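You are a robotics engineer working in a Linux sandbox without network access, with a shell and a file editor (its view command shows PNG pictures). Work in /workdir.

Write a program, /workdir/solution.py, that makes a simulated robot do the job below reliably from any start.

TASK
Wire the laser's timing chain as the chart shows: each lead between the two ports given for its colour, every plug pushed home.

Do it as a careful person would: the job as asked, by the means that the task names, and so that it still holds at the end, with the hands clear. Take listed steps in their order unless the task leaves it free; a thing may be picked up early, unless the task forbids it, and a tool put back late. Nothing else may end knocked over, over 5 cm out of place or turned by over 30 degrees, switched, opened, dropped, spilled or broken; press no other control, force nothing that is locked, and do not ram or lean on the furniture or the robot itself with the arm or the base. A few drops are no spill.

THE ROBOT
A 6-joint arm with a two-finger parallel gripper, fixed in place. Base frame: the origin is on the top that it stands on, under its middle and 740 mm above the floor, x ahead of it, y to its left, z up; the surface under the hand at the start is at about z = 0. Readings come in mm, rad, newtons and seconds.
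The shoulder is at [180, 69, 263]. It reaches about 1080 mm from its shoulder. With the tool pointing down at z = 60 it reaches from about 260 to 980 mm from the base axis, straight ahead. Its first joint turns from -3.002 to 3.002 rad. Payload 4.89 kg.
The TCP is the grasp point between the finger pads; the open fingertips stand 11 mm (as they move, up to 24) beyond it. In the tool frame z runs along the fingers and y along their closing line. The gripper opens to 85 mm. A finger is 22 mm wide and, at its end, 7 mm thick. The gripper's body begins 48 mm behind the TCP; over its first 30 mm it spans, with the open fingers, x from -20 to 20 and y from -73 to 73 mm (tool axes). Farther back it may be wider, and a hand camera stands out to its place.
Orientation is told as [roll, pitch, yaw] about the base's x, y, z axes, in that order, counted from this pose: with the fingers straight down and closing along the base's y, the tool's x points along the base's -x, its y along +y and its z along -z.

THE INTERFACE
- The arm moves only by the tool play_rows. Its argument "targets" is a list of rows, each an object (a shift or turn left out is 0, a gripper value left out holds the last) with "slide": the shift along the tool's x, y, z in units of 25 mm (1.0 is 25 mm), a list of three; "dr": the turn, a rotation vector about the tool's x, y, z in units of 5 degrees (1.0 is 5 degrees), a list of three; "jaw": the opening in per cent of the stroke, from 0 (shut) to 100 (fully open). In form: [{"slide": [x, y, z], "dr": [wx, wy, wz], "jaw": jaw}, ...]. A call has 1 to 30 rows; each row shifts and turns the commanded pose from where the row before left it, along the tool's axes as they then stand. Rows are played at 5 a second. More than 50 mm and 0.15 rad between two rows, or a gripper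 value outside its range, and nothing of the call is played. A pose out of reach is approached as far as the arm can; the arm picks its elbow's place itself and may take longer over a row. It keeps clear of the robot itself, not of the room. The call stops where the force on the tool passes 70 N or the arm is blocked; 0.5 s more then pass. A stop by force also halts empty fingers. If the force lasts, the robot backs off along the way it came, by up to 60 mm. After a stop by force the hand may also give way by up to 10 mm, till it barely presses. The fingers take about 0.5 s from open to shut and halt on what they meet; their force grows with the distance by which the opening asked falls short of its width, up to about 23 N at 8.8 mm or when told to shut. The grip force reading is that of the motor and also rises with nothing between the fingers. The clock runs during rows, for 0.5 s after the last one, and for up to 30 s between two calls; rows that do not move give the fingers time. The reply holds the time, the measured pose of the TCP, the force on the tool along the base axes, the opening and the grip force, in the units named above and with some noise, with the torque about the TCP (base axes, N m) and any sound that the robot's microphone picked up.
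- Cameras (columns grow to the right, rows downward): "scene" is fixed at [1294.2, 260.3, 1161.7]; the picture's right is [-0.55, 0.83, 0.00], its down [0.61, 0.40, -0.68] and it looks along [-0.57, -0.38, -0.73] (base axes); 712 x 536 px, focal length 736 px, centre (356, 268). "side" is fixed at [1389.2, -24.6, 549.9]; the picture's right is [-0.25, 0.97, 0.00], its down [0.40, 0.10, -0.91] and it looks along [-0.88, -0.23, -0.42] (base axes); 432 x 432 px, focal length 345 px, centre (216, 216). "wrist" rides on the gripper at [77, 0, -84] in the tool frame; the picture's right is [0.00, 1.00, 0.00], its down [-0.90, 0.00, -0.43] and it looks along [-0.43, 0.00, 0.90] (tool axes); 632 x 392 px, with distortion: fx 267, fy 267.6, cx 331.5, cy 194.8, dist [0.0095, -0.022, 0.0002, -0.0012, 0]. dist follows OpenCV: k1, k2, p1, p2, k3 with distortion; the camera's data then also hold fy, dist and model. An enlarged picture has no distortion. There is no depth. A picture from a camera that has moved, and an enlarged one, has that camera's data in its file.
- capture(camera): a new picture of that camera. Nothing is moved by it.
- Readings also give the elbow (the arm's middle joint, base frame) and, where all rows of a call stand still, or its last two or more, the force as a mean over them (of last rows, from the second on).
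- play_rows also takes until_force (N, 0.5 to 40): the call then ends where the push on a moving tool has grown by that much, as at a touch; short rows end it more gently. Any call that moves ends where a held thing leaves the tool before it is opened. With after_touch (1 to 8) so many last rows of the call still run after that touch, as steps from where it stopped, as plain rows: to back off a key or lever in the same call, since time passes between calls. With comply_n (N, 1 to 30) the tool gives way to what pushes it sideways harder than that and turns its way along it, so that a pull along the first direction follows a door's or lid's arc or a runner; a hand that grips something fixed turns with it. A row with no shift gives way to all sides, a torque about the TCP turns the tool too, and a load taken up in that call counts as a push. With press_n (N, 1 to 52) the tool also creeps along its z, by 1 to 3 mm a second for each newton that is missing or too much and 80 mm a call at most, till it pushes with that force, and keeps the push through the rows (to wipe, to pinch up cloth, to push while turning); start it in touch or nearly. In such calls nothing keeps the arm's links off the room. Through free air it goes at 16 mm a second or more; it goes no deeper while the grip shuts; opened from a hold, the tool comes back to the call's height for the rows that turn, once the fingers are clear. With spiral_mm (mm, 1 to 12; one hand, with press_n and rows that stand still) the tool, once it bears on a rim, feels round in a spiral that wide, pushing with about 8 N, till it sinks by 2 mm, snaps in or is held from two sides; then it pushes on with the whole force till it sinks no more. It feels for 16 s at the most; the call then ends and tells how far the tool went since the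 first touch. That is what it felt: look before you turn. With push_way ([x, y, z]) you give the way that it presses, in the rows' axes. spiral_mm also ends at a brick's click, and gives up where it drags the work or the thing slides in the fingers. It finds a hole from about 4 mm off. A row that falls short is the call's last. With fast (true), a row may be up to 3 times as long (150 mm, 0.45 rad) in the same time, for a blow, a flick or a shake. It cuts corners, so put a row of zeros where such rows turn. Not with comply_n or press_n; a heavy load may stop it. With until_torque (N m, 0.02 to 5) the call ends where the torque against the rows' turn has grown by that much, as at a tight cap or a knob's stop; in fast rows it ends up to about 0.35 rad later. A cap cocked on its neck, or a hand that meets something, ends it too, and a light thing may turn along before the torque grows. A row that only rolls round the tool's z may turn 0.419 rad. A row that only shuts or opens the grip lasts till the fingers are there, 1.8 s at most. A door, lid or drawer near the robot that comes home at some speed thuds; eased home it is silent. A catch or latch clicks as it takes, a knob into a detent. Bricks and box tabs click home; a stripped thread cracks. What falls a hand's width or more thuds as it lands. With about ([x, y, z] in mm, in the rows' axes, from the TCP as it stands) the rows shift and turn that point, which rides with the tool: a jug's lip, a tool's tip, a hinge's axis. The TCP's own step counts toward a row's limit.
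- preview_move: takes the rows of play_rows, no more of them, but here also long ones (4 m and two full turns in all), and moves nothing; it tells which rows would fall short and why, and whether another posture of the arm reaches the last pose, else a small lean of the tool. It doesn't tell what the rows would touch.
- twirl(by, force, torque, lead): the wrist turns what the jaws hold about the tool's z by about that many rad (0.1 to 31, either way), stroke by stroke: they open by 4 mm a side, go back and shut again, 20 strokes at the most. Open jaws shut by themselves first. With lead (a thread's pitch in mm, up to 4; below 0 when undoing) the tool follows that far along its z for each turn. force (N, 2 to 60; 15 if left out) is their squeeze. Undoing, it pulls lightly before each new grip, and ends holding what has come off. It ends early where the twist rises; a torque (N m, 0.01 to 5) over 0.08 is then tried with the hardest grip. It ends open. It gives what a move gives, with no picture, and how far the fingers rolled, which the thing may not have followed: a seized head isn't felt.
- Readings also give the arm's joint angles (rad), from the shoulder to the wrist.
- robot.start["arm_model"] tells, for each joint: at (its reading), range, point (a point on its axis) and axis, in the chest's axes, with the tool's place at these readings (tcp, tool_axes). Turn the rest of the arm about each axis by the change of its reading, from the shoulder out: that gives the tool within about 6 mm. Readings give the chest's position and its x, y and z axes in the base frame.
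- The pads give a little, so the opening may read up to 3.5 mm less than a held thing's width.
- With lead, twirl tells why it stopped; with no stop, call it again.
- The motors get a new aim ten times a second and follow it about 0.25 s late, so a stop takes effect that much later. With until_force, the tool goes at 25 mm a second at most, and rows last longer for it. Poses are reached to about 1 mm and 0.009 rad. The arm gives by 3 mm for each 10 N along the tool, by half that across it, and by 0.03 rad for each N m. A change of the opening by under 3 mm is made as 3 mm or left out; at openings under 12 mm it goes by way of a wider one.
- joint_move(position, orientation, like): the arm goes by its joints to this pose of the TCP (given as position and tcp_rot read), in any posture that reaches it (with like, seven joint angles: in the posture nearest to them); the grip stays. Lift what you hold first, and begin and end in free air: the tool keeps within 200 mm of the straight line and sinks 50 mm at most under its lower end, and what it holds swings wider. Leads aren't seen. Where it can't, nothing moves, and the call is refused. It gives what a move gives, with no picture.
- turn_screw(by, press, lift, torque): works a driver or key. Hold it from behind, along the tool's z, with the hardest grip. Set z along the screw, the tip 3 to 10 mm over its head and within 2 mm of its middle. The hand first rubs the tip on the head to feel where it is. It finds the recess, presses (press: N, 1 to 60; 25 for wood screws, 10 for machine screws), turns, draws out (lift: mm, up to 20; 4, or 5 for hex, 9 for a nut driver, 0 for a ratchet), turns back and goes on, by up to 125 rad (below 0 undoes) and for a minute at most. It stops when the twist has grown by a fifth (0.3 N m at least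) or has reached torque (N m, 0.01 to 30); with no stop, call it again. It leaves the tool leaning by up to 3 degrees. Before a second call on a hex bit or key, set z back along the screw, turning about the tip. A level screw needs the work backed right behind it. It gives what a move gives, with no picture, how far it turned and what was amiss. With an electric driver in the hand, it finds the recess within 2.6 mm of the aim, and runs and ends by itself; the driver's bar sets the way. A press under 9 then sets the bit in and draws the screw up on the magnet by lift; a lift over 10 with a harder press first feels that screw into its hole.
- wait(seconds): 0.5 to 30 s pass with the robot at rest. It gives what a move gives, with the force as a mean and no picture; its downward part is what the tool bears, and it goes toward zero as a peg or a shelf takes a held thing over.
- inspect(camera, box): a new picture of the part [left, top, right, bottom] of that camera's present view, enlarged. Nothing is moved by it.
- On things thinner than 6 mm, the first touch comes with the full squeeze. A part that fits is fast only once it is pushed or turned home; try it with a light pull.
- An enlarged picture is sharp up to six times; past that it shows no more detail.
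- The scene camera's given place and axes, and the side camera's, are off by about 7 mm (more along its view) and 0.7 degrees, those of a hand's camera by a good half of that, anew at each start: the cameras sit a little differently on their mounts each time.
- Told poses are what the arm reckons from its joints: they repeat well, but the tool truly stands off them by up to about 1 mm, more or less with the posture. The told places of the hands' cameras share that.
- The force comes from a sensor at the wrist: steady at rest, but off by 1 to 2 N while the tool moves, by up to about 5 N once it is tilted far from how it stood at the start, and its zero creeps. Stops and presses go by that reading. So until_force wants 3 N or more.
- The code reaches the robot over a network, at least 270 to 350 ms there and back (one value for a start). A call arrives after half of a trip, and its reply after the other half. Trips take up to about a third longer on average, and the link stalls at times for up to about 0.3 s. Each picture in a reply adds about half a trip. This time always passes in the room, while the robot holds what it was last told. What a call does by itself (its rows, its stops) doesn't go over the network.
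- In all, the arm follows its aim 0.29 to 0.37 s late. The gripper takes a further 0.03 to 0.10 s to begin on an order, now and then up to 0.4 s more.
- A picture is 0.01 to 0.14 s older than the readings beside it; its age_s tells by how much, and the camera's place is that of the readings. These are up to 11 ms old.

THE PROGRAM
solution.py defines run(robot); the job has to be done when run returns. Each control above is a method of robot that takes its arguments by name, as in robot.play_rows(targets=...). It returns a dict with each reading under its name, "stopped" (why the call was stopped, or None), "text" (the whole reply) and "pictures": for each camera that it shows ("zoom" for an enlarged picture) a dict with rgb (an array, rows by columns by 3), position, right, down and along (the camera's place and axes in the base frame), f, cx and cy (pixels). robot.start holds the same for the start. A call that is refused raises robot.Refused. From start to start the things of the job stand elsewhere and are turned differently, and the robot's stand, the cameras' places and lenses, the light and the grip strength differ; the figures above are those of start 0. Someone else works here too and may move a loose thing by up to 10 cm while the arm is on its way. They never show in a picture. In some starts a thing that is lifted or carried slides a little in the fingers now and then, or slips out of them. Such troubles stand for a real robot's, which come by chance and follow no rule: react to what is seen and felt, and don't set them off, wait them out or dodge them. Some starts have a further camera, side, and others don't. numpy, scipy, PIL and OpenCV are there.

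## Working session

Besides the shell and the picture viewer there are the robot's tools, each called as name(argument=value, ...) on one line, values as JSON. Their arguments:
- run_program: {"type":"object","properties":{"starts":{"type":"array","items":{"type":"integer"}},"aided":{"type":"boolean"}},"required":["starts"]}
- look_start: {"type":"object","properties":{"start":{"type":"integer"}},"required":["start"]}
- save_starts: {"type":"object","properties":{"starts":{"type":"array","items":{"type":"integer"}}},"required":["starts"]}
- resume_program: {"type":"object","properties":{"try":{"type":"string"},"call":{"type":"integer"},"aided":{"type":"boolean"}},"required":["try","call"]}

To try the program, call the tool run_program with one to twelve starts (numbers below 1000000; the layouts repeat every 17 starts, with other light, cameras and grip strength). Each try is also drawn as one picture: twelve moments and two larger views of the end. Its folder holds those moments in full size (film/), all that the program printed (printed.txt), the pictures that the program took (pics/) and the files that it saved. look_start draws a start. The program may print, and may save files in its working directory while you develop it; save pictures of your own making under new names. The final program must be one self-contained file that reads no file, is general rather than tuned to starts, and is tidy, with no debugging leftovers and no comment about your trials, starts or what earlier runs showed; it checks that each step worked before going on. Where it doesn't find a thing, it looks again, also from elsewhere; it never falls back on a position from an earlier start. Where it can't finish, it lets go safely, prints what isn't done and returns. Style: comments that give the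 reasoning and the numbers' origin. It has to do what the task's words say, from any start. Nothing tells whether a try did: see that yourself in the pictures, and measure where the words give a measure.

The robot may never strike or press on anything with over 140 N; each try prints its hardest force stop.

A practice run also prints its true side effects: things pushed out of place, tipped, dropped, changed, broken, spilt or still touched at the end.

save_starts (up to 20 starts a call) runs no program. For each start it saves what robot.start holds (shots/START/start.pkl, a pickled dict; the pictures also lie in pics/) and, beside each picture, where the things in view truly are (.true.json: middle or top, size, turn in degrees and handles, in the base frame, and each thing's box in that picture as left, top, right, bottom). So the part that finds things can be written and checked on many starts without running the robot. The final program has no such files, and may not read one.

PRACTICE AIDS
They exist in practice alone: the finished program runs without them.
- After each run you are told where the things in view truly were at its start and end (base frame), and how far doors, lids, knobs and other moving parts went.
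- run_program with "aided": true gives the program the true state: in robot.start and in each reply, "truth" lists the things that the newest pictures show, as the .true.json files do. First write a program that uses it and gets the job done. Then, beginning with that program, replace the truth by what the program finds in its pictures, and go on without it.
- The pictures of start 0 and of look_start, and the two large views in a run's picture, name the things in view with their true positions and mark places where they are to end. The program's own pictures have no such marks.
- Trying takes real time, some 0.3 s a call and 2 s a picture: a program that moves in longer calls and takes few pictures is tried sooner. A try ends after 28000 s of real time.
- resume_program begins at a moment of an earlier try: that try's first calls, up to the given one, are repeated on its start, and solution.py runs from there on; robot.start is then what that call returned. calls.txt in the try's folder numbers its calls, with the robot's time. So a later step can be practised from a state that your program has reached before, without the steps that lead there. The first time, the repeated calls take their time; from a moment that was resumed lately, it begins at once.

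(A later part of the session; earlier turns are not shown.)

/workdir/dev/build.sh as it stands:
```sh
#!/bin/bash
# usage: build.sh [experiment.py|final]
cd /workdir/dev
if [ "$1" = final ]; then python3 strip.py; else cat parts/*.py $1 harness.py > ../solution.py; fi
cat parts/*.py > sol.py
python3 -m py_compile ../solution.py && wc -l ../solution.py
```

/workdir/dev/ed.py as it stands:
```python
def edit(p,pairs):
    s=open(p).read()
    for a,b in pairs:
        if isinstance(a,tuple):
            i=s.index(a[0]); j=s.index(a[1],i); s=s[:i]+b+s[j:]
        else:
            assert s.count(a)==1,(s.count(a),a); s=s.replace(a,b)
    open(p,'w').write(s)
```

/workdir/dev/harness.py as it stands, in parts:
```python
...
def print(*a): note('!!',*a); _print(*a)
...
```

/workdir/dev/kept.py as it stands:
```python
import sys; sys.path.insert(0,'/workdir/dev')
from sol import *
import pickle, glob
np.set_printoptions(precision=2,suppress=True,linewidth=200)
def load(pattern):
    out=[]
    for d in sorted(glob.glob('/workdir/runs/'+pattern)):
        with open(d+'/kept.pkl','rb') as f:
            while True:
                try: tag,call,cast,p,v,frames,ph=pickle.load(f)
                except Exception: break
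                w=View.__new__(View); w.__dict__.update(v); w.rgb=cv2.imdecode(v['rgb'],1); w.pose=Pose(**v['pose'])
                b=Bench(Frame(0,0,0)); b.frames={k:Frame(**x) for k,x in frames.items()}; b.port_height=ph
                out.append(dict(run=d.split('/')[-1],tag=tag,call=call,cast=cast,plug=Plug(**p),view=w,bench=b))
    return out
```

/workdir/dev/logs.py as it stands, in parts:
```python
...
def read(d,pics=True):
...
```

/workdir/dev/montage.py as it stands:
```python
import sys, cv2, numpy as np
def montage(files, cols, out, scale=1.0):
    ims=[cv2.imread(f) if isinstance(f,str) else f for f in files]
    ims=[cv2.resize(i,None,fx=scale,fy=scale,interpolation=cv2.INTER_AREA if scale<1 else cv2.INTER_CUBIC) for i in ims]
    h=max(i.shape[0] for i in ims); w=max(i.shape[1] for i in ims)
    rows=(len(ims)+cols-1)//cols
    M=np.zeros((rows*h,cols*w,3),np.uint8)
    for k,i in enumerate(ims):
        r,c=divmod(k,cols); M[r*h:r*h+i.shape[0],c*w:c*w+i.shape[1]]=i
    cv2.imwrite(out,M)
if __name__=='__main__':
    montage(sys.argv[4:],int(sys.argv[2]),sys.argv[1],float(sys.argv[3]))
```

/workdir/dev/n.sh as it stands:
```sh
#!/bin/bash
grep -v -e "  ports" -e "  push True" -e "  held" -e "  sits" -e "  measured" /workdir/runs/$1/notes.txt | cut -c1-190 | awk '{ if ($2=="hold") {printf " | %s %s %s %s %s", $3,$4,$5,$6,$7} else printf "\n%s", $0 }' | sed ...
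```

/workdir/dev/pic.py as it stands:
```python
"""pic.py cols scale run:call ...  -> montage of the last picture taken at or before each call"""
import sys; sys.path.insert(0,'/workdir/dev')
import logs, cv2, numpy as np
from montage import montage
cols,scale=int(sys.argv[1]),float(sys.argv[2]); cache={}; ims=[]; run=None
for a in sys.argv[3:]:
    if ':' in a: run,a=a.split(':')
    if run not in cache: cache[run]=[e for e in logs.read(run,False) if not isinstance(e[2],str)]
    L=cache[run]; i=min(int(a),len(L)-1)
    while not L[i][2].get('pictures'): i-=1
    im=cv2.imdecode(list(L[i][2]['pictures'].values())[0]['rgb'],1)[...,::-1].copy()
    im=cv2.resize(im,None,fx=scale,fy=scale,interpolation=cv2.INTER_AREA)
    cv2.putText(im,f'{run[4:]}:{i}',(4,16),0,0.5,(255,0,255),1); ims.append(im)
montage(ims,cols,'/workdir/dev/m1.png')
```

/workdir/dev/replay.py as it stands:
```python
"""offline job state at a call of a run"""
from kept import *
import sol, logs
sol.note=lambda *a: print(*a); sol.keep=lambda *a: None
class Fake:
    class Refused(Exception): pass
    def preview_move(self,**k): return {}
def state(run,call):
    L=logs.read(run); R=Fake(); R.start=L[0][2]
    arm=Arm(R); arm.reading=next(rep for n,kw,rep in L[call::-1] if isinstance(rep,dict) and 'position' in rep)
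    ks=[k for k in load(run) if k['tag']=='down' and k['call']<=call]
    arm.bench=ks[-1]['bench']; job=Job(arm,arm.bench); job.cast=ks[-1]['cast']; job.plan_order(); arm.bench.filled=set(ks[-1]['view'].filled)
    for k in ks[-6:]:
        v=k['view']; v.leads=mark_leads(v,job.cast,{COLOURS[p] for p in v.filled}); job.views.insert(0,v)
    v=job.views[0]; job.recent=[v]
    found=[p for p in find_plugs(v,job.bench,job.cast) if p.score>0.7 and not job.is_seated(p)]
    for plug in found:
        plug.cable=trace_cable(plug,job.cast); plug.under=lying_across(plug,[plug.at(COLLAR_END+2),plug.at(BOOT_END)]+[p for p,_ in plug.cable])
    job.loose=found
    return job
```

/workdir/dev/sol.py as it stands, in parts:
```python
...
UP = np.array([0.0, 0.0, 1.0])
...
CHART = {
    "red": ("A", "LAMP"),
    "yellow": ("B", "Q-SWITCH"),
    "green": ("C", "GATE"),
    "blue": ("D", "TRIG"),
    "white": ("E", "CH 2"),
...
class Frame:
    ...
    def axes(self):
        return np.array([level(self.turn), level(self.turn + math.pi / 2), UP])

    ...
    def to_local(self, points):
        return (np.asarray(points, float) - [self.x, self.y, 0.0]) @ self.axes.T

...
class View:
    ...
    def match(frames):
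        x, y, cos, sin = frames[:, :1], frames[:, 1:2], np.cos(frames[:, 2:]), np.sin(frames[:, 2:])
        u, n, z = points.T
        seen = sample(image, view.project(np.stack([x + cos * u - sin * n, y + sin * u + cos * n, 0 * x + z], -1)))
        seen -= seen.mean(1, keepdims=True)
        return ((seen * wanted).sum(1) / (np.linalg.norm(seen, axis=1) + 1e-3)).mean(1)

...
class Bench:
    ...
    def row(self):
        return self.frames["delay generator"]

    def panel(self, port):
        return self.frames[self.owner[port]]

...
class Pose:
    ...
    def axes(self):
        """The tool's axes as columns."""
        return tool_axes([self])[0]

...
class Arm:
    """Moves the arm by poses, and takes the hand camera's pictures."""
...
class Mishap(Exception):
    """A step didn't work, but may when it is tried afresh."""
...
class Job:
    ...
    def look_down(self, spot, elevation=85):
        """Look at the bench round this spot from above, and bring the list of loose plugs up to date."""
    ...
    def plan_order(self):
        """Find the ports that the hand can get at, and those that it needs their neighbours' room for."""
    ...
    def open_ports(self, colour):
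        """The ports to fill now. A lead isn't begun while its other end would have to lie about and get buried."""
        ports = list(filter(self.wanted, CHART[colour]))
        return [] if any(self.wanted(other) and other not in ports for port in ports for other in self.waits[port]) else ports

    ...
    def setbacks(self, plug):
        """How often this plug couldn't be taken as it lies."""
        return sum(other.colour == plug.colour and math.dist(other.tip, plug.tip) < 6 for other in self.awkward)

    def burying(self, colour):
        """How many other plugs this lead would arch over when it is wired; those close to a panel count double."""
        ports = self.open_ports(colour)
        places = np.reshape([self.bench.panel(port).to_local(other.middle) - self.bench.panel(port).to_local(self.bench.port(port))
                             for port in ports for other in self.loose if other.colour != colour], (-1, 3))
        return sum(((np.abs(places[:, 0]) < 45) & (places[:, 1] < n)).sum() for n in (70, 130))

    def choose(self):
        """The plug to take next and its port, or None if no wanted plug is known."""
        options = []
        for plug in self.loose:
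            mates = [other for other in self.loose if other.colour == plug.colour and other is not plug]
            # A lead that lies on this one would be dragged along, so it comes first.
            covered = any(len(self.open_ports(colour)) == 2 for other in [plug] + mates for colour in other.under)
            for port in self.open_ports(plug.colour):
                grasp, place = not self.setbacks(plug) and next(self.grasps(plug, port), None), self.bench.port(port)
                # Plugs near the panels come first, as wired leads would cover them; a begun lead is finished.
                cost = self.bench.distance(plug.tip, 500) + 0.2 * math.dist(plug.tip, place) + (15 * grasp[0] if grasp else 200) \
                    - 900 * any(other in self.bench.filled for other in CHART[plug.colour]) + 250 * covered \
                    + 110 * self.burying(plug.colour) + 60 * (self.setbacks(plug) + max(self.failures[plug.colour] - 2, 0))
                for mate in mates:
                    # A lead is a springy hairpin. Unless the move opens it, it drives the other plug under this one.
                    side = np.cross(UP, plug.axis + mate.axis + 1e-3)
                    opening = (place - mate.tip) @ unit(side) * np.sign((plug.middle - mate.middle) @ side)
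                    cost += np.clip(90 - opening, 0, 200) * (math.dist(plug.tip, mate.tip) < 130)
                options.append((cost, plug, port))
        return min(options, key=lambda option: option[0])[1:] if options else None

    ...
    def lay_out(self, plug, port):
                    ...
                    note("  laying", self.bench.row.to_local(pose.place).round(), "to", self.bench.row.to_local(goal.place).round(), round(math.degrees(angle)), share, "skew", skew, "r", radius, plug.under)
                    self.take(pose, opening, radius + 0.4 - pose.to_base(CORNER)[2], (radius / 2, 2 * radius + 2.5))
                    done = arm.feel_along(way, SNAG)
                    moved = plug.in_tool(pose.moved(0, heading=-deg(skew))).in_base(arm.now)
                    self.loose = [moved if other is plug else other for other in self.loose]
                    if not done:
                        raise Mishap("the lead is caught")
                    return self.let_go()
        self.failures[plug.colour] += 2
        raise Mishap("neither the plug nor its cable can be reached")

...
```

View /workdir/dev/m1.png

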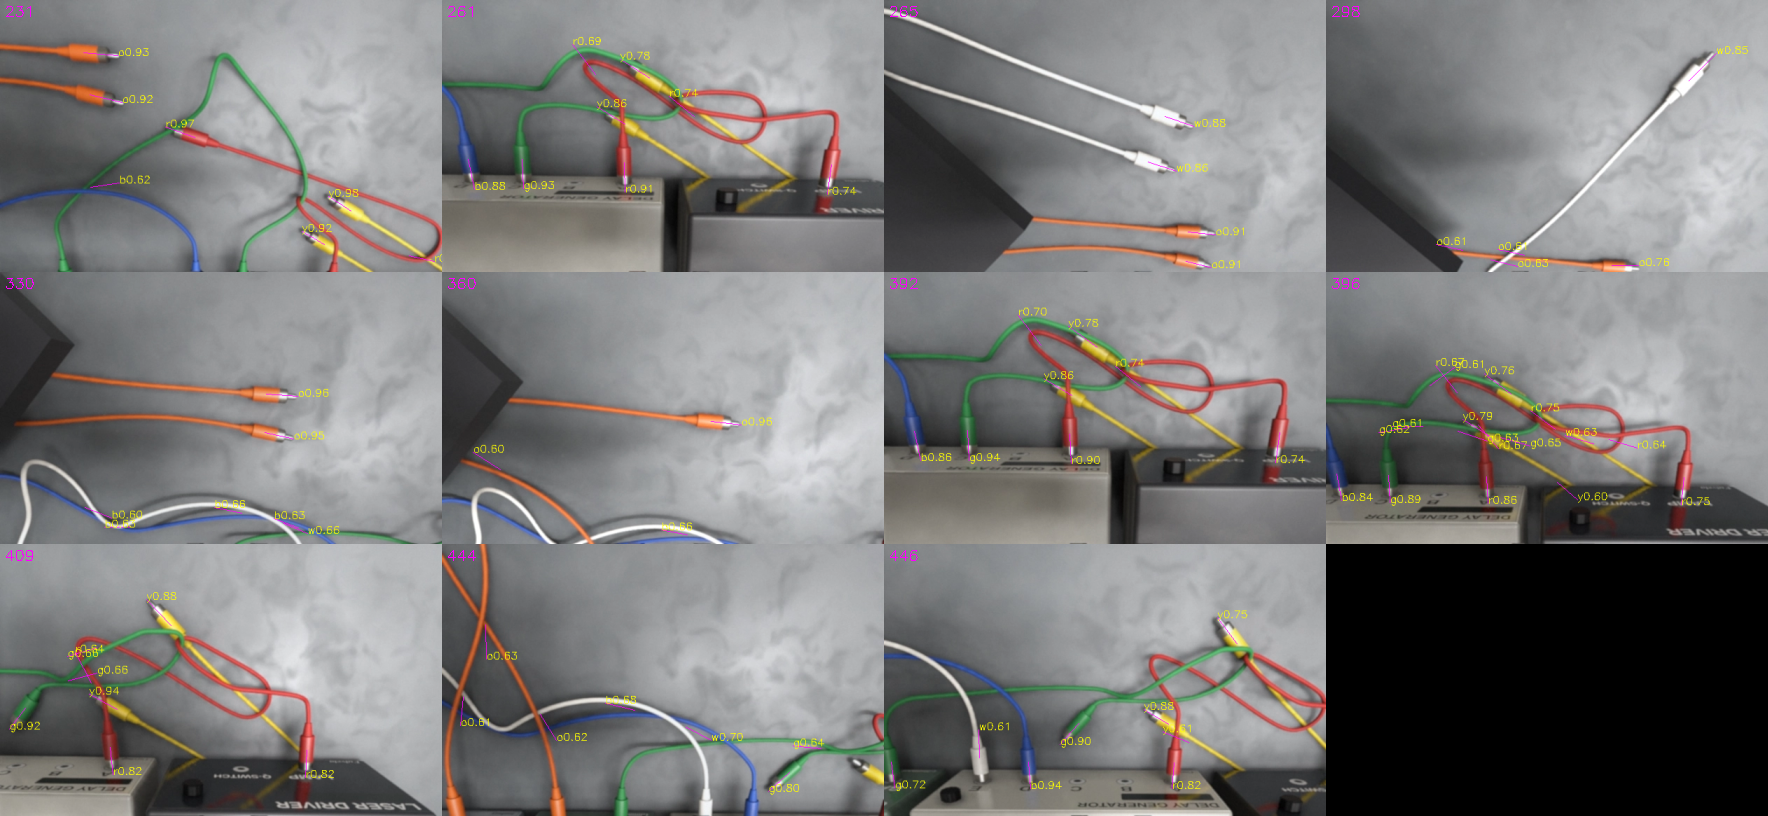

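```bash
cd /workdir/dev; cat >> replay.py <<'E'
def first_state(run):
    L=logs.read(run); R=Fake(); R.start=L[0][2]; arm=Arm(R)
    ks=[k for k in load(run) if k['tag']=='down'][:4]
    arm.bench=ks[0]['bench']; job=Job(arm,arm.bench); job.cast=ks[0]['cast']
    arm.travel=lambda *a,**k: True; R.inspect=lambda **k: {'pictures':{'zoom':None}}
    V=sol.View
    for k in ks:
        sol.View=lambda *a: k['view']; job.look_down(UP)
    sol.View=V; n=sol.note; sol.note=lambda *a: None; job.plan_order(); sol.note=n
    return job
E
cat > t23.py <<'E'
from replay import *
import glob
for d in sorted(glob.glob('/workdir/runs/02[789]_*'),key=lambda d:int(d.split('start')[1])%17):
    run=d.split('/')[-1]; job=first_state(run); seq=[]
    for _ in range(3):
        c=job.choose()
        if not c: break
        plug,port=c; seq.append(f'{plug.colour}>{port}{job.bench.row.to_local(plug.middle)[:2].round()}')
        job.loose=[p for p in job.loose if p.colour!=plug.colour]; job.bench.filled|=set(CHART[plug.colour])
    print('L',int(run.split('start')[1])%17,run,' '.join(seq),flush=True)
E
cp sol.py /tmp/sol_before.py; time python3 t23.py > /tmp/before.txt; python3 - <<'E'
from ed import edit
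edit('parts/70_job.py',[
(("    def burying(self, colour):\n","    def choose(self):\n"),'''    def burying(self, colour, plugs):
        """Over how many of these plugs this lead would arch when it is wired; those close to a panel count double."""
        places = np.reshape([(plug.middle - self.bench.port(port)) @ self.bench.panel(port).axes.T
                             for port in self.open_ports(colour) for plug in plugs if plug.colour != colour], (-1, 3))
        return sum(((np.abs(places[:, 0]) < 45) & (places[:, 1] < n)).sum() for n in (70, 130))

'''),
("""            # A lead that lies on this one would be dragged along, so it comes first.
            covered = any(len(self.open_ports(colour)) == 2 for other in [plug] + mates for colour in other.under)
""","""            # A lead that lies on this one would be dragged along, so it comes first, unless it would then bury this one.
            covered = any(len(self.open_ports(colour)) == 2 and not self.burying(colour, [plug] + mates)
                          for other in [plug] + mates for colour in other.under)
"""),
("""                    + 110 * self.burying(plug.colour) + 60 * (self.setbacks(plug) + max(self.failures[plug.colour] - 2, 0))
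""","""                    + 110 * self.burying(plug.colour, self.loose) \\
                    + 60 * (self.setbacks(plug) + max(self.failures[plug.colour] - 2, 0))
"""),
("""        self.failures[plug.colour] += 2
        raise Mishap("neither""","""        self.awkward += [plug] * 4  # so that any other plug is tried before this one is again
        raise Mishap("neither"""),
])
E
./build.sh empty.py; python3 t23.py > /tmp/after.txt; cat /tmp/before.txt; diff /tmp/before.txt /tmp/after.txt | grep '^>'
```

```text
1856 ../solution.py
L 0 028_start340 yellow>B[88. 82.] blue>D[-198.   99.] red>A[ 24. 179.]
L 1 028_start341 yellow>B[62. 61.] orange>MONITOR[-108.  112.] red>A[ 14. 206.]
L 2 027_start172 yellow>B[72. 57.] red>A[ -3. 161.] blue>TRIG[-162.   87.]
L 2 029_start359 yellow>B[72. 56.] red>A[ -3. 160.] blue>TRIG[-162.   86.]
L 3 027_start173 yellow>B[ 15. 114.] blue>D[-118.   77.] red>A[ 95. 162.]
L 4 029_start361 yellow>Q-SWITCH[112.  87.] red>A[-65. 117.] blue>D[-203.   92.]
L 4 027_start174 green>C[ 51. 275.] blue>D[-202.   91.] red>A[-65. 116.]
L 5 028_start345 orange>MONITOR[-83. 165.] yellow>B[-31.  61.] blue>D[-141.   68.]
L 6 029_start363 yellow>B[ 2. 88.] blue>D[-206.   64.] red>A[ 75. 191.]
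L 6 027_start176 yellow>B[ 2. 88.] blue>D[-206.   64.] red>A[ 76. 190.]
L 8 027_start178 blue>D[-175.   71.] green>GATE[-66. 141.] orange>MONITOR[-66. 255.]
L 9 028_start349 yellow>B[76. 81.] blue>D[-67.  59.] red>A[ 24. 178.]
L 10 027_start180 yellow>B[48. 43.] blue>D[-195.   62.] orange>MONITOR[-86. 154.]
L 11 027_start181 red>A[-69.  70.] blue>D[-174.   79.] orange>MONITOR[-189.  176.]
L 11 029_start368 red>A[-69.  70.] blue>D[-174.   80.] orange>MONITOR[-190.  176.]
L 12 028_start352 yellow>B[63. 47.] red>A[-69.  53.] blue>TRIG[-224.   70.]
L 13 029_start353 yellow>B[120. 102.] blue>D[-198.   97.] orange>MONITOR[-104.  177.]
L 13 028_start353 yellow>B[120. 102.] blue>D[-197.   98.] orange>MONITOR[-105.  178.]
L 13 029_start370 yellow>B[120. 102.] blue>D[-198.   97.] orange>MONITOR[-106.  178.]
L 14 028_start354 yellow>B[-6. 96.] red>A[121. 105.] blue>D[-89. 204.]
L 15 027_start185 yellow>B[17. 74.] red>A[-81. 107.] blue>D[-164.   88.]
L 16 028_start356 red>A[ 30. 156.] yellow>B[10. 83.] blue>D[-175.   74.]
> L 4 027_start174 yellow>Q-SWITCH[111.  87.] red>A[-65. 116.] blue>D[-202.   91.]
real	2m47.996s
user	2m44.729s
sys	0m1.664s
```

run_program(starts=[361,378,395,412], aided=true)

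```text
start 361: the program ran to its end; ended at 933 s after 524 calls; force stops 0; side effects: none; picture: runs/030_start361/film.png
truly, at the start (base frame, mm): green lead middle [505.0, -556.0, 3.0]; green plug middle [432.0, -414.0, 7.0], turned -135.0 degrees; green plug middle [397.0, -438.0, 7.0], turned 24.0 degrees; white lead middle [198.0, -111.0, 3.0]; white plug middle [288.0, -243.0, 7.0], turned 36.0 degrees; white plug middle [250.0, -262.0, 7.0], turned -162.0 degrees; red lead middle [297.0, -598.0, 3.0]; red plug middle [241.0, -444.0, 6.0], turned 26.0 degrees; red plug middle [205.0, -471.0, 6.0], turned 26.0 degrees; orange lead middle [111.0, -240.0, 3.0]; orange plug middle [232.0, -345.0, 7.0], turned 50.0 degrees; orange plug middle [199.0, -374.0, 7.0], turned -148.0 degrees; yellow lead middle [325.0, -775.0, 3.0]; yellow plug middle [309.0, -615.0, 7.0], turned 7.0 degrees; yellow plug middle [266.0, -626.0, 7.0], turned -133.0 degrees; blue lead middle [-45.0, -316.0, 3.0]
truly, at the end (base frame, mm): green lead middle [219.0, -435.0, 20.0]; green plug middle [58.0, -466.0, 40.0], turned 134.0 degrees; green plug middle [182.0, -589.0, 40.0], turned -31.0 degrees; white lead middle [39.0, -332.0, 22.0]; white plug middle [-94.0, -314.0, 40.0], turned -45.0 degrees; white plug middle [118.0, -525.0, 40.0], turned 133.0 degrees; red lead middle [407.0, -696.0, 16.0]; red plug middle [372.0, -780.0, 40.0], turned 134.0 degrees; red plug middle [245.0, -653.0, 40.0], turned 133.0 degrees; orange lead middle [83.0, -279.0, 15.0]; orange plug middle [-55.0, -352.0, 40.0], turned -45.0 degrees; orange plug middle [15.0, -423.0, 40.0], turned -39.0 degrees; yellow lead middle [330.0, -714.0, 10.0]; yellow plug middle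 [330.0, -738.0, 40.0], turned 114.0 degrees; yellow plug middle [213.0, -621.0, 40.0], turned 136.0 degrees; blue lead middle [39.0, -356.0, 18.0]
orange lead to CH 1: the port can't be reached with the plug held so
All twelve plugs are home.
real 639 s, cpu 85 s

start 378: the program ran to its end; ended at 1012 s after 517 calls; force stops 0; side effects: none; picture: runs/030_start378/film.png
truly, at the start (base frame, mm): green lead middle [505.0, -556.0, 3.0]; green plug middle [432.0, -414.0, 7.0], turned -135.0 degrees; green plug middle [397.0, -438.0, 7.0], turned 24.0 degrees; white lead middle [198.0, -111.0, 3.0]; white plug middle [288.0, -243.0, 7.0], turned 36.0 degrees; white plug middle [250.0, -262.0, 7.0], turned -162.0 degrees; red lead middle [297.0, -598.0, 3.0]; red plug middle [241.0, -444.0, 6.0], turned 26.0 degrees; red plug middle [205.0, -471.0, 6.0], turned 26.0 degrees; orange lead middle [111.0, -240.0, 3.0]; orange plug middle [232.0, -345.0, 7.0], turned 50.0 degrees; orange plug middle [199.0, -374.0, 7.0], turned -148.0 degrees; yellow lead middle [325.0, -775.0, 3.0]; yellow plug middle [309.0, -615.0, 7.0], turned 7.0 degrees; yellow plug middle [266.0, -626.0, 7.0], turned -133.0 degrees; blue lead middle [-45.0, -316.0, 3.0]
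truly, at the end (base frame, mm): green lead middle [220.0, -433.0, 20.0]; green plug middle [58.0, -465.0, 40.0], turned 135.0 degrees; green plug middle [181.0, -589.0, 40.0], turned 125.0 degrees; white lead middle [89.0, -343.0, 16.0]; white plug middle [-94.0, -314.0, 40.0], turned -46.0 degrees; white plug middle [118.0, -525.0, 40.0], turned 132.0 degrees; red lead middle [407.0, -696.0, 16.0]; red plug middle [372.0, -780.0, 40.0], turned 140.0 degrees; red plug middle [245.0, -653.0, 40.0], turned -40.0 degrees; orange lead middle [57.0, -267.0, 16.0]; orange plug middle [15.0, -423.0, 40.0], turned -42.0 degrees; orange plug middle [-55.0, -352.0, 40.0], turned -44.0 degrees; yellow lead middle [331.0, -714.0, 10.0]; yellow plug middle [330.0, -738.0, 40.0], turned 135.0 degrees; yellow plug middle [213.0, -621.0, 40.0], turned 136.0 degrees; blue lead middle [19.0, -360.0, 18.0]
blue lead to D: the lead is caught
orange lead to MONITOR: the fingers came down on something
All twelve plugs are home.
real 660 s, cpu 90 s

start 395: the program ran to its end; ended at 969 s after 507 calls; force stops 0; side effects: none; picture: runs/030_start395/film.png
truly, at the start (base frame, mm): green lead middle [505.0, -556.0, 3.0]; green plug middle [432.0, -414.0, 7.0], turned -135.0 degrees; green plug middle [397.0, -438.0, 7.0], turned 24.0 degrees; white lead middle [198.0, -111.0, 3.0]; white plug middle [288.0, -243.0, 7.0], turned 36.0 degrees; white plug middle [250.0, -262.0, 7.0], turned -162.0 degrees; red lead middle [297.0, -598.0, 3.0]; red plug middle [241.0, -444.0, 6.0], turned 26.0 degrees; red plug middle [205.0, -471.0, 6.0], turned 26.0 degrees; orange lead middle [111.0, -240.0, 3.0]; orange plug middle [232.0, -345.0, 7.0], turned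 50.0 degrees; orange plug middle [199.0, -374.0, 7.0], turned -148.0 degrees; yellow lead middle [325.0, -775.0, 3.0]; yellow plug middle [309.0, -615.0, 7.0], turned 7.0 degrees; yellow plug middle [266.0, -626.0, 7.0], turned -133.0 degrees; blue lead middle [-45.0, -316.0, 3.0]
truly, at the end (base frame, mm): green lead middle [218.0, -433.0, 20.0]; green plug middle [58.0, -466.0, 40.0], turned 136.0 degrees; green plug middle [181.0, -589.0, 40.0], turned 113.0 degrees; white lead middle [77.0, -349.0, 15.0]; white plug middle [-94.0, -314.0, 40.0], turned -46.0 degrees; white plug middle [118.0, -525.0, 39.0], turned 131.0 degrees; red lead middle [407.0, -698.0, 16.0]; red plug middle [373.0, -780.0, 40.0], turned 130.0 degrees; red plug middle [245.0, -653.0, 40.0], turned -42.0 degrees; orange lead middle [59.0, -268.0, 18.0]; orange plug middle [15.0, -423.0, 40.0], turned -45.0 degrees; orange plug middle [-55.0, -353.0, 40.0], turned -48.0 degrees; yellow lead middle [331.0, -715.0, 9.0]; yellow plug middle [330.0, -737.0, 40.0], turned 137.0 degrees; yellow plug middle [213.0, -621.0, 40.0], turned 136.0 degrees; blue lead middle [80.0, -328.0, 18.0]
All twelve plugs are home.
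real 681 s, cpu 93 s

start 412: the program ran to its end; ended at 1346 s after 724 calls; force stops 0; side effects: none; picture: runs/030_start412/film.png
truly, at the start (base frame, mm): green lead middle [505.0, -556.0, 3.0]; green plug middle [432.0, -413.0, 7.0], turned -135.0 degrees; green plug middle [397.0, -438.0, 7.0], turned 24.0 degrees; white lead middle [198.0, -111.0, 3.0]; white plug middle [288.0, -243.0, 7.0], turned 36.0 degrees; white plug middle [250.0, -262.0, 7.0], turned -162.0 degrees; red lead middle [297.0, -598.0, 3.0]; red plug middle [241.0, -444.0, 6.0], turned 26.0 degrees; red plug middle [205.0, -471.0, 6.0], turned 26.0 degrees; orange lead middle [111.0, -240.0, 3.0]; orange plug middle [232.0, -345.0, 7.0], turned 50.0 degrees; orange plug middle [199.0, -374.0, 7.0], turned -148.0 degrees; yellow lead middle [325.0, -775.0, 3.0]; yellow plug middle [309.0, -615.0, 7.0], turned 7.0 degrees; yellow plug middle [266.0, -626.0, 7.0], turned -133.0 degrees; blue lead middle [-44.0, -316.0, 3.0]
truly, at the end (base frame, mm): green lead middle [222.0, -432.0, 19.0]; green plug middle [58.0, -465.0, 39.0], turned 128.0 degrees; green plug middle [182.0, -589.0, 40.0], turned 102.0 degrees; white lead middle [91.0, -341.0, 20.0]; white plug middle [-94.0, -314.0, 40.0], turned -45.0 degrees; white plug middle [118.0, -525.0, 40.0], turned 132.0 degrees; red lead middle [407.0, -697.0, 16.0]; red plug middle [373.0, -780.0, 40.0], turned 136.0 degrees; red plug middle [246.0, -653.0, 40.0], turned 131.0 degrees; orange lead middle [73.0, -271.0, 20.0]; orange plug middle [-55.0, -353.0, 41.0], turned -49.0 degrees; orange plug middle [15.0, -423.0, 40.0], turned -39.0 degrees; yellow lead middle [331.0, -714.0, 10.0]; yellow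 plug middle [330.0, -738.0, 40.0], turned 134.0 degrees; yellow plug middle [213.0, -621.0, 40.0], turned 136.0 degrees; blue lead middle [64.0, -335.0, 18.0]
blue lead to D: the lead is caught
blue lead to TRIG: the lead is caught
blue lead to TRIG: the fingers shut to 2.8 mm
blue lead to TRIG: neither the plug nor its cable can be reached
blue lead to TRIG: neither the plug nor its cable can be reached
blue lead to TRIG: neither the plug nor its cable can be reached
blue lead to TRIG: neither the plug nor its cable can be reached
Not done: no plug in TRIG.
real 929 s, cpu 153 s
```

```bash
cd /workdir/dev; rm -rf /workdir/runs/030_*/pics; ./n.sh 030_start412; for s in 361 378 395; do ./n.sh 030_start$s | grep -e blue -e orange -A1 | grep -v "^--" | cut -c1-120| head -22; done
```

```text
[38] costs {'TRIG': 11.0, 'CH 2': 6.0, 'MONITOR': 1.0, 'CH 1': 3.0} {'CH 2': {'TRIG'}, 'CH 1': {'CH 2', 'TRIG'}}
[40] == yellow Q-SWITCH [110.  87.] -117 0.98 {'red', 'orange'} | 20, 38, 5.5) 7 0
[76] == yellow B [88. 49.] -120 0.98 
[76]   laying [89. 49. 27.] to [213. 165.  29.] -40 1 skew -25 r 6.5 set()
[85] == yellow B [214. 171.] -174 0.96  | 20, 38, 5.5) 0 0
[113] == red A [-33. 110.] -99 0.98  | 20, 38, 5.5) 0 0
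[142] == red LAMP [ -8. 132.] -96 0.99  | 20, 38, 5.5) 0 0
[172] == blue D [-200.   91.] 114 0.98 
[173]   laying [-202.   91.   25.] to [-245.  156.   27.] 18 1 skew 0 r 6.5 set()
[179] !! blue lead to D: the lead is caught
[189] == blue D [-209.  115.] 114 0.97 
[191]   laying [-247.   97.   27.] to [-288.  148.   29.] 18 1 skew 0 r 2.0 set()
[203] == green C [ 47. 275.] -99 0.98  | 20, 38, 5.5) 0 0
[249] == green GATE [ 18. 435.] -144 0.98  | 20, 38, 5.5) 0 0
[281] == blue D [-217.  131.] 111 0.98 
[288]   laying [-212.  133.   27.] to [-286.  170.   29.] 18 0.5 skew 0 r 6.5 set()
[300] == blue D [-257.  178.] 138 0.81 
[301]   laying [-308.  126.   27.] to [-271.   85.   29.] -18 1 skew 0 r 2.0 set()
[312] == blue TRIG [-365.   48.] -69 0.76 
[313]   laying [-318.   65.   27.] to [-281.  188.   29.] -40 1 skew 0 r 2.0 set()
[323] == blue D [-178.  121.] 45 0.91 
[323]   laying [-270.  183.   27.] to [-266.  278.   29.] 40 1 skew 0 r 2.0 set()
[332] == blue D [-194.  218.] 30 0.98  | 8, 50, 5.5) -7 0
[371] == blue TRIG [-55. 205.] 159 0.89 
[371]   laying [-72. 165.  27.] to [-118.  242.   29.] 28 1 skew -25 r 2.0 set()
[378] !! blue lead to TRIG: the lead is caught
[383] == blue TRIG [-103.  258.] 168 0.98  | 12, 53, 5.5) 0 0
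[414] == white E [-185.  296.] 72 0.86  | 12, 39, 2.4) 0 -17
[446] == white CH 2 [-102.  418.] 141 0.84  | 20, 38, 5.5) 0 0
[477] == orange MONITOR [-137.  224.] 90 0.97  | 20, 38, 5.5) 0 0
[509] == orange CH 1 [-143.  294.] 102 0.95  | 16, 44, 5.5) 0 0
[540]   push False 3.0/0 1.1/-0 0.3/0 -1.1/3 -2.4/5 -3.6/7 -4.1/10 -5.1/12 -7.9/9 -9.2/9 -9.3/12 -10.3/16 -11.8/16 -12.6/17 -13.8/20 [-1. 20. -3.]
[631] == blue TRIG [-147.  106.] 87 0.7 {'white', 'red', 'orange'}
[631]   laying [-149.  106.   30.] to [-165.  214.   32.] 28 1 skew 0 r 6.5 {'white', 'red', 'orange'}
[634] !! blue lead to TRIG: the fingers shut to 2.8 mm
[660] == blue TRIG [-458.    3.] -3 0.75 
[660] !! blue lead to TRIG: neither the plug nor its cable can be reached
[684] == blue TRIG [-457.    5.] -3 0.73 
[684] !! blue lead to TRIG: neither the plug nor its cable can be reached
[690] == blue TRIG [-453.    1.] 0 0.75 
[690] !! blue lead to TRIG: neither the plug nor its cable can be reached
[697] == blue TRIG [-449.   -8.] 0 0.81 
[697] !! blue lead to TRIG: neither the plug nor its cable can be reached
[724] !! Not done: no plug in TRIG.
[724] !! real 929 s, cpu 153 s
[37] == yellow Q-SWITCH [111.  86.] -117 0.98 {'orange'} | 20, 38, 5.5) 7 0
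[73] == yellow B [86. 45.] -120 0.97 
[172] == blue D [-201.   92.] 114 0.97 
[178]   laying [-203.   91.   25.] to [-244.  157.   27.] 18 1 skew 0 r 6.5 set()
[256] == blue D [-218.  131.] 114 0.97  | 8, 39, 2.4) 14 17
[297] == blue TRIG [-200.  182.] -156 0.88 {'green'} | 16, 50, 5.5) 0 0
[336] == white E [-185.  296.] 72 0.89  | 12, 39, 2.4) 0 -17
[400] == orange MONITOR [-140.  184.] 75 0.96  | 20, 38, 5.5) 0 0
[429] == orange CH 1 [-137.  262.] 87 0.96  | 20, 38, 5.5) 0 0
[458] !! orange lead to CH 1: the port can't be reached with the plug held so
[463] == orange CH 1 [-135.  265.] 87 0.95  | 20, 38, 5.5) 0 0
[524] !! All twelve plugs are home.
[37] == yellow Q-SWITCH [112.  87.] -117 0.98 {'red', 'orange'} | 20, 38, 5.5) 7 0
[72] == yellow B [88. 49.] -120 0.97 
[170] == blue D [-201.   91.] 114 0.98 
[171]   laying [-203.   91.   25.] to [-245.  156.   27.] 18 1 skew 0 r 6.5 set()
[177] !! blue lead to D: the lead is caught
[187] == blue D [-217.  132.] 117 0.97  | 8, 39, 2.4) 14 17
[228] == blue TRIG [-180.  177.] 78 0.98  | 14, 50, 5.5) 0 0
[264] == green C [ 48. 275.] -99 0.98  | 20, 38, 5.5) 0 0
[399] == orange MONITOR [-142.  172.] 93 0.94 {'white'} | 20, 50, 5.5) 0 0
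[410] !! orange lead to MONITOR: the fingers came down on something
[418] == orange MONITOR [-139.  225.] 84 0.96  | 20, 38, 5.5) 0 0
[450] == orange CH 1 [-140.  171.] 96 0.97 {'white'}
[450]   laying [-183.  167.   25.] to [-196.  264.   27.] 28 1 skew 0 r 2.0 {'white'}
[459] == orange CH 1 [-158.  288.] 123 0.95  | 20, 38, 5.5) 0 0
[517] !! All twelve plugs are home.
[37] == yellow Q-SWITCH [111.  86.] -117 0.98 {'red', 'orange'} | 20, 38, 5.5) 7 0
[72] == yellow B [88. 49.] -120 0.97 
[169] == blue D [-202.   90.] 114 0.98 
[170]   laying [-204.   90.   25.] to [-245.  155.   27.] 18 1 skew 0 r 6.5 set()
[260] == blue D [-219.  130.] 114 0.98  | 8, 39, 2.4) 14 17
[302] == blue TRIG [-227.  157.] -171 0.94  | 16, 50, 5.5) 7 0
[345] == white E [-186.  296.] 72 0.89  | 12, 39, 2.4) 0 -17
[406] == orange MONITOR [-137.  261.] 99 0.96  | 20, 38, 5.5) 0 0
[440] == orange CH 1 [-152.  144.] 63 0.96 
[440]   laying [-190.  164.   25.] to [-188.  228.   27.] 18 1 skew 0 r 2.0 set()
[449] == orange CH 1 [-136.  233.] 99 0.96  | 20, 38, 5.5) 0 0
[507] !! All twelve plugs are home.
```

```bash
cd /workdir/dev; sed -n '/^\[383\]/,/^\[414\]/p;/^\[5[3-9][0-9]\]/p;/^\[60[0-9]\]/p' /workdir/runs/030_start412/notes.txt | cut -c1-210; python3 pic.py 4 0.7 030_start412:172 189 281 300 312 323 371 383 412 475 539 546 
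```

```text
[383] == blue TRIG [-103.  258.] 168 0.98 
[387]   measured [ 280.2 -345.1    5.8] 0.4 2 [1.   0.95 1.   1.   0.85 0.93 0.93]
[388]   hold Hold(tilt=12, back=53, sink=5.5) 0 0
[396]   held [0.7 0.4 0.1] 0.2 0.57 12.9 26.6
[396]   ports []
[408]   push True 2.3/0 1.4/0 -0.9/1 -2.3/3 -3.0/6 -4.2/8 -4.9/10 -5.7/14 -8.4/13 -9.7/10 -10.4/15 [ 0. 15.  0.]
[412]   sits TRIG [ 0.7  0.2 -0. ] [1.   1.   0.31 0.92 0.92 0.57 1.  ]
[414] == white E [-185.  296.] 72 0.86 
[540]   push False 3.0/0 1.1/-0 0.3/0 -1.1/3 -2.4/5 -3.6/7 -4.1/10 -5.1/12 -7.9/9 -9.2/9 -9.3/12 -10.3/16 -11.8/16 -12.6/17 -13.8/20 [-1. 20. -3.]
[543]   held [ 0.1 -0.1 -1.1] 2.4 0.5 12.9 26.9
[556]   push True 3.2/0 1.3/0 0.1/0 -2.3/0 -3.4/2 -4.5/4 -5.5/7 -6.4/8 -7.4/12 -10.2/11 -11.7/10 -11.8/15 [-1. 15.  3.]
[560]   sits CH 1 [ 0.3 -1.2 -0.7] [1.   1.   1.   0.83 0.92 0.86 1.  ]
[562]   sits LAMP [ 0.5 -0.8  0.8] [1.   0.82 1.   0.92 1.   1.   1.  ]
[564]   sits Q-SWITCH [ 0.9 -1.   1. ] [0.91 0.64 1.   1.   1.   1.   1.  ]
[566]   sits A [ 0.9 -0.3  0.1] [1.   1.   1.   0.83 0.92 0.86 1.  ]
[568]   sits B [ 0.6 -0.3  0.2] [0.55 1.   1.   0.92 0.92 0.86 1.  ]
[570]   sits C [ 0.5 -0.2 -0. ] [1.   1.   1.   1.   0.85 0.71 0.86]
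[572]   sits D [ 0.6 -0.3  0.1] [1.   1.   1.   1.   0.92 0.86 1.  ]
[574]   sits E [0.4 0.1 0.9] [1.   0.82 1.   1.   1.   0.86 1.  ]
[576]   sits GATE [0.8 2.9 0.7] [0.91 1.   1.   0.83 0.92 0.86 0.86]
[578]   sits GATE [0.3 3.  0.8] [1. 1. 1. 1. 1. 1. 1.]
[590]   push True -6.1/0 -6.1/5 -6.3/9 -8.2/9 -9.3/9 -9.4/15 -9.4/19 -10.6/22 -10.9/24 [-0. 24.  4.]
[594]   sits GATE [0.5 1.2 1.4] [1.   1.   1.   0.75 0.69 1.   1.  ]
[596]   sits MONITOR [ 0.8 -0.2  1. ] [1. 1. 1. 1. 1. 1. 1.]
[598]   sits CH 1 [-0.7 -0.7 -0.3] [1. 1. 1. 1. 1. 1. 1.]
[601]   sits CH 2 [ 0.3 -0.3  0.7] [1.   0.73 1.   0.5  0.85 1.   1.  ]
```

View /workdir/dev/m1.png

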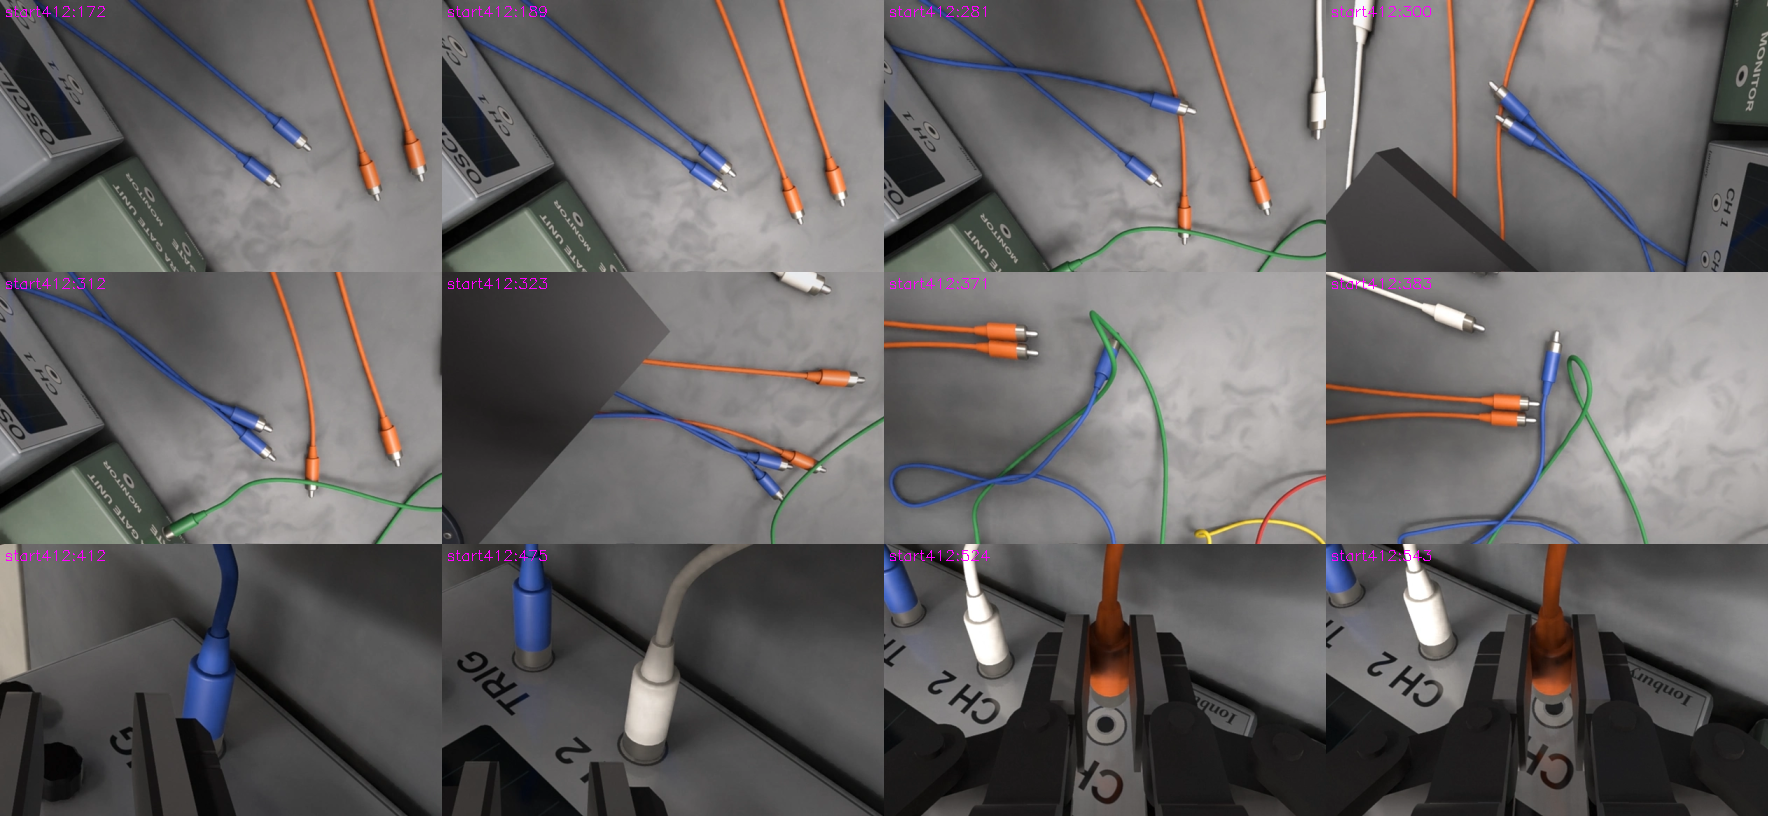

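```bash
cd /workdir/dev; cat > t24.py <<'E'
from kept import *
import logs,re,glob
rows=[]
for d in sorted(glob.glob('/workdir/runs/02[789]_*')+glob.glob('/workdir/runs/030_*')):
    run=d.split('/')[-1]; L=[e for e in logs.read(run,False) if not isinstance(e[2],str)]
    lines=open(d+'/notes.txt').read().splitlines()
    last=max(i for i,l in enumerate(lines) if '==' in l)
    prev=None
    for i,l in enumerate(lines):
        m=re.match(r'\[(\d+)\]   sits (.*?) \[(.*?)\] \[(.*?)\]',l)
        if m:
            sc=np.array(m[4].split(),float); v=np.array(m[3].split(),float); c=int(m[1])
            here='push' in lines[i-1]
            if sc[:4].mean()>0.5 and sc[2]>0.3: rows.append((run,c,m[2],here,v[1],v[2]))
a=np.array([r[4] for r in rows if r[3]]); b=np.array([r[4] for r in rows if not r[3]])
for x in (a,b): print(len(x),np.percentile(x,[0,1,5,25,50,75,95,98,99,100]).round(1))
print([r for r in rows if r[4]>0.7 and not r[3]])
print([r for r in rows if r[4]>1.0 and r[3]])
print(L[-5][2].get('truth',[None])[:3])
E
python3 t24.py
```

```text
310 [-1.2 -1.1 -0.9 -0.5 -0.2  0.3  1.   1.2  1.3  4.2]
335 [-1.3 -1.  -0.8 -0.5 -0.3 -0.1  0.5  1.4  3.   8.5]
[('027_start174', 207, 'TRIG', False, np.float64(1.3), np.float64(-0.6)), ('027_start174', 509, 'A', False, np.float64(3.1), np.float64(0.2)), ('027_start174', 511, 'A', False, np.float64(2.9), np.float64(0.4)), ('027_start174', 532, 'C', False, np.float64(1.2), np.float64(0.3)), ('027_start174', 538, 'GATE', False, np.float64(0.8), np.float64(0.9)), ('027_start178', 250, 'B', False, np.float64(4.2), np.float64(0.4)), ('027_start180', 464, 'CH 2', False, np.float64(0.8), np.float64(1.0)), ('027_start181', 508, 'D', False, np.float64(1.6), np.float64(0.1)), ('029_start359', 126, 'TRIG', False, np.float64(8.5), np.float64(-3.4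)), ('030_start412', 576, 'GATE', False, np.float64(2.9), np.float64(0.7)), ('030_start412', 578, 'GATE', False, np.float64(3.0), np.float64(0.8))]
[('027_start174', 353, 'CH 2', True, np.float64(1.3), np.float64(0.4)), ('027_start178', 248, 'B', True, np.float64(4.2), np.float64(0.9)), ('027_start178', 433, 'LAMP', True, np.float64(1.3), np.float64(2.0)), ('028_start341', 245, 'A', True, np.float64(1.2), np.float64(1.2)), ('028_start352', 276, 'CH 1', True, np.float64(1.1), np.float64(0.6)), ('028_start353', 112, 'Q-SWITCH', True, np.float64(1.2), np.float64(2.1)), ('029_start353', 289, 'LAMP', True, np.float64(1.2), np.float64(1.8)), ('029_start361', 200, 'TRIG', True, np.float64(1.1), np.float64(0.1)), ('029_start361', 296, 'E', True, np.float64(1.6), np.float64(1.7)), ('029_start363', 316, 'E', True, np.float64(1.4), np.float64(1.6)), ('029_start370', 297, 'LAMP', True, np.float64(1.1), np.float64(1.9)), ('030_start361', 398, 'CH 2', True, np.float64(1.3), np.float64(0.3)), ('030_start412', 594, 'GATE', True, np.float64(1.2), np.float64(1.4))]
[{'name': 'green lead', 'centre': [222.0, -432.0, 19.0], 'corners': [[292.0, -354.0, 39.0], [292.0, -352.0, 30.0], [75.0, -448.0, 37.0], [199.0, -572.0, 39.0]], 'top_z': 51.0}, {'name': 'green plug', 'centre': [58.0, -465.0, 39.0], 'size': [13.0, 13.0, 52.0], 'yaw': 128.0, 'tilt': 93, 'foot_top_z': [29.0, 49.0]}, {'name': 'green plug', 'centre': [182.0, -589.0, 40.0], 'size': [13.0, 13.0, 52.0], 'yaw': 102.0, 'tilt': 91, 'foot_top_z': [32.0, 47.0]}]
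```

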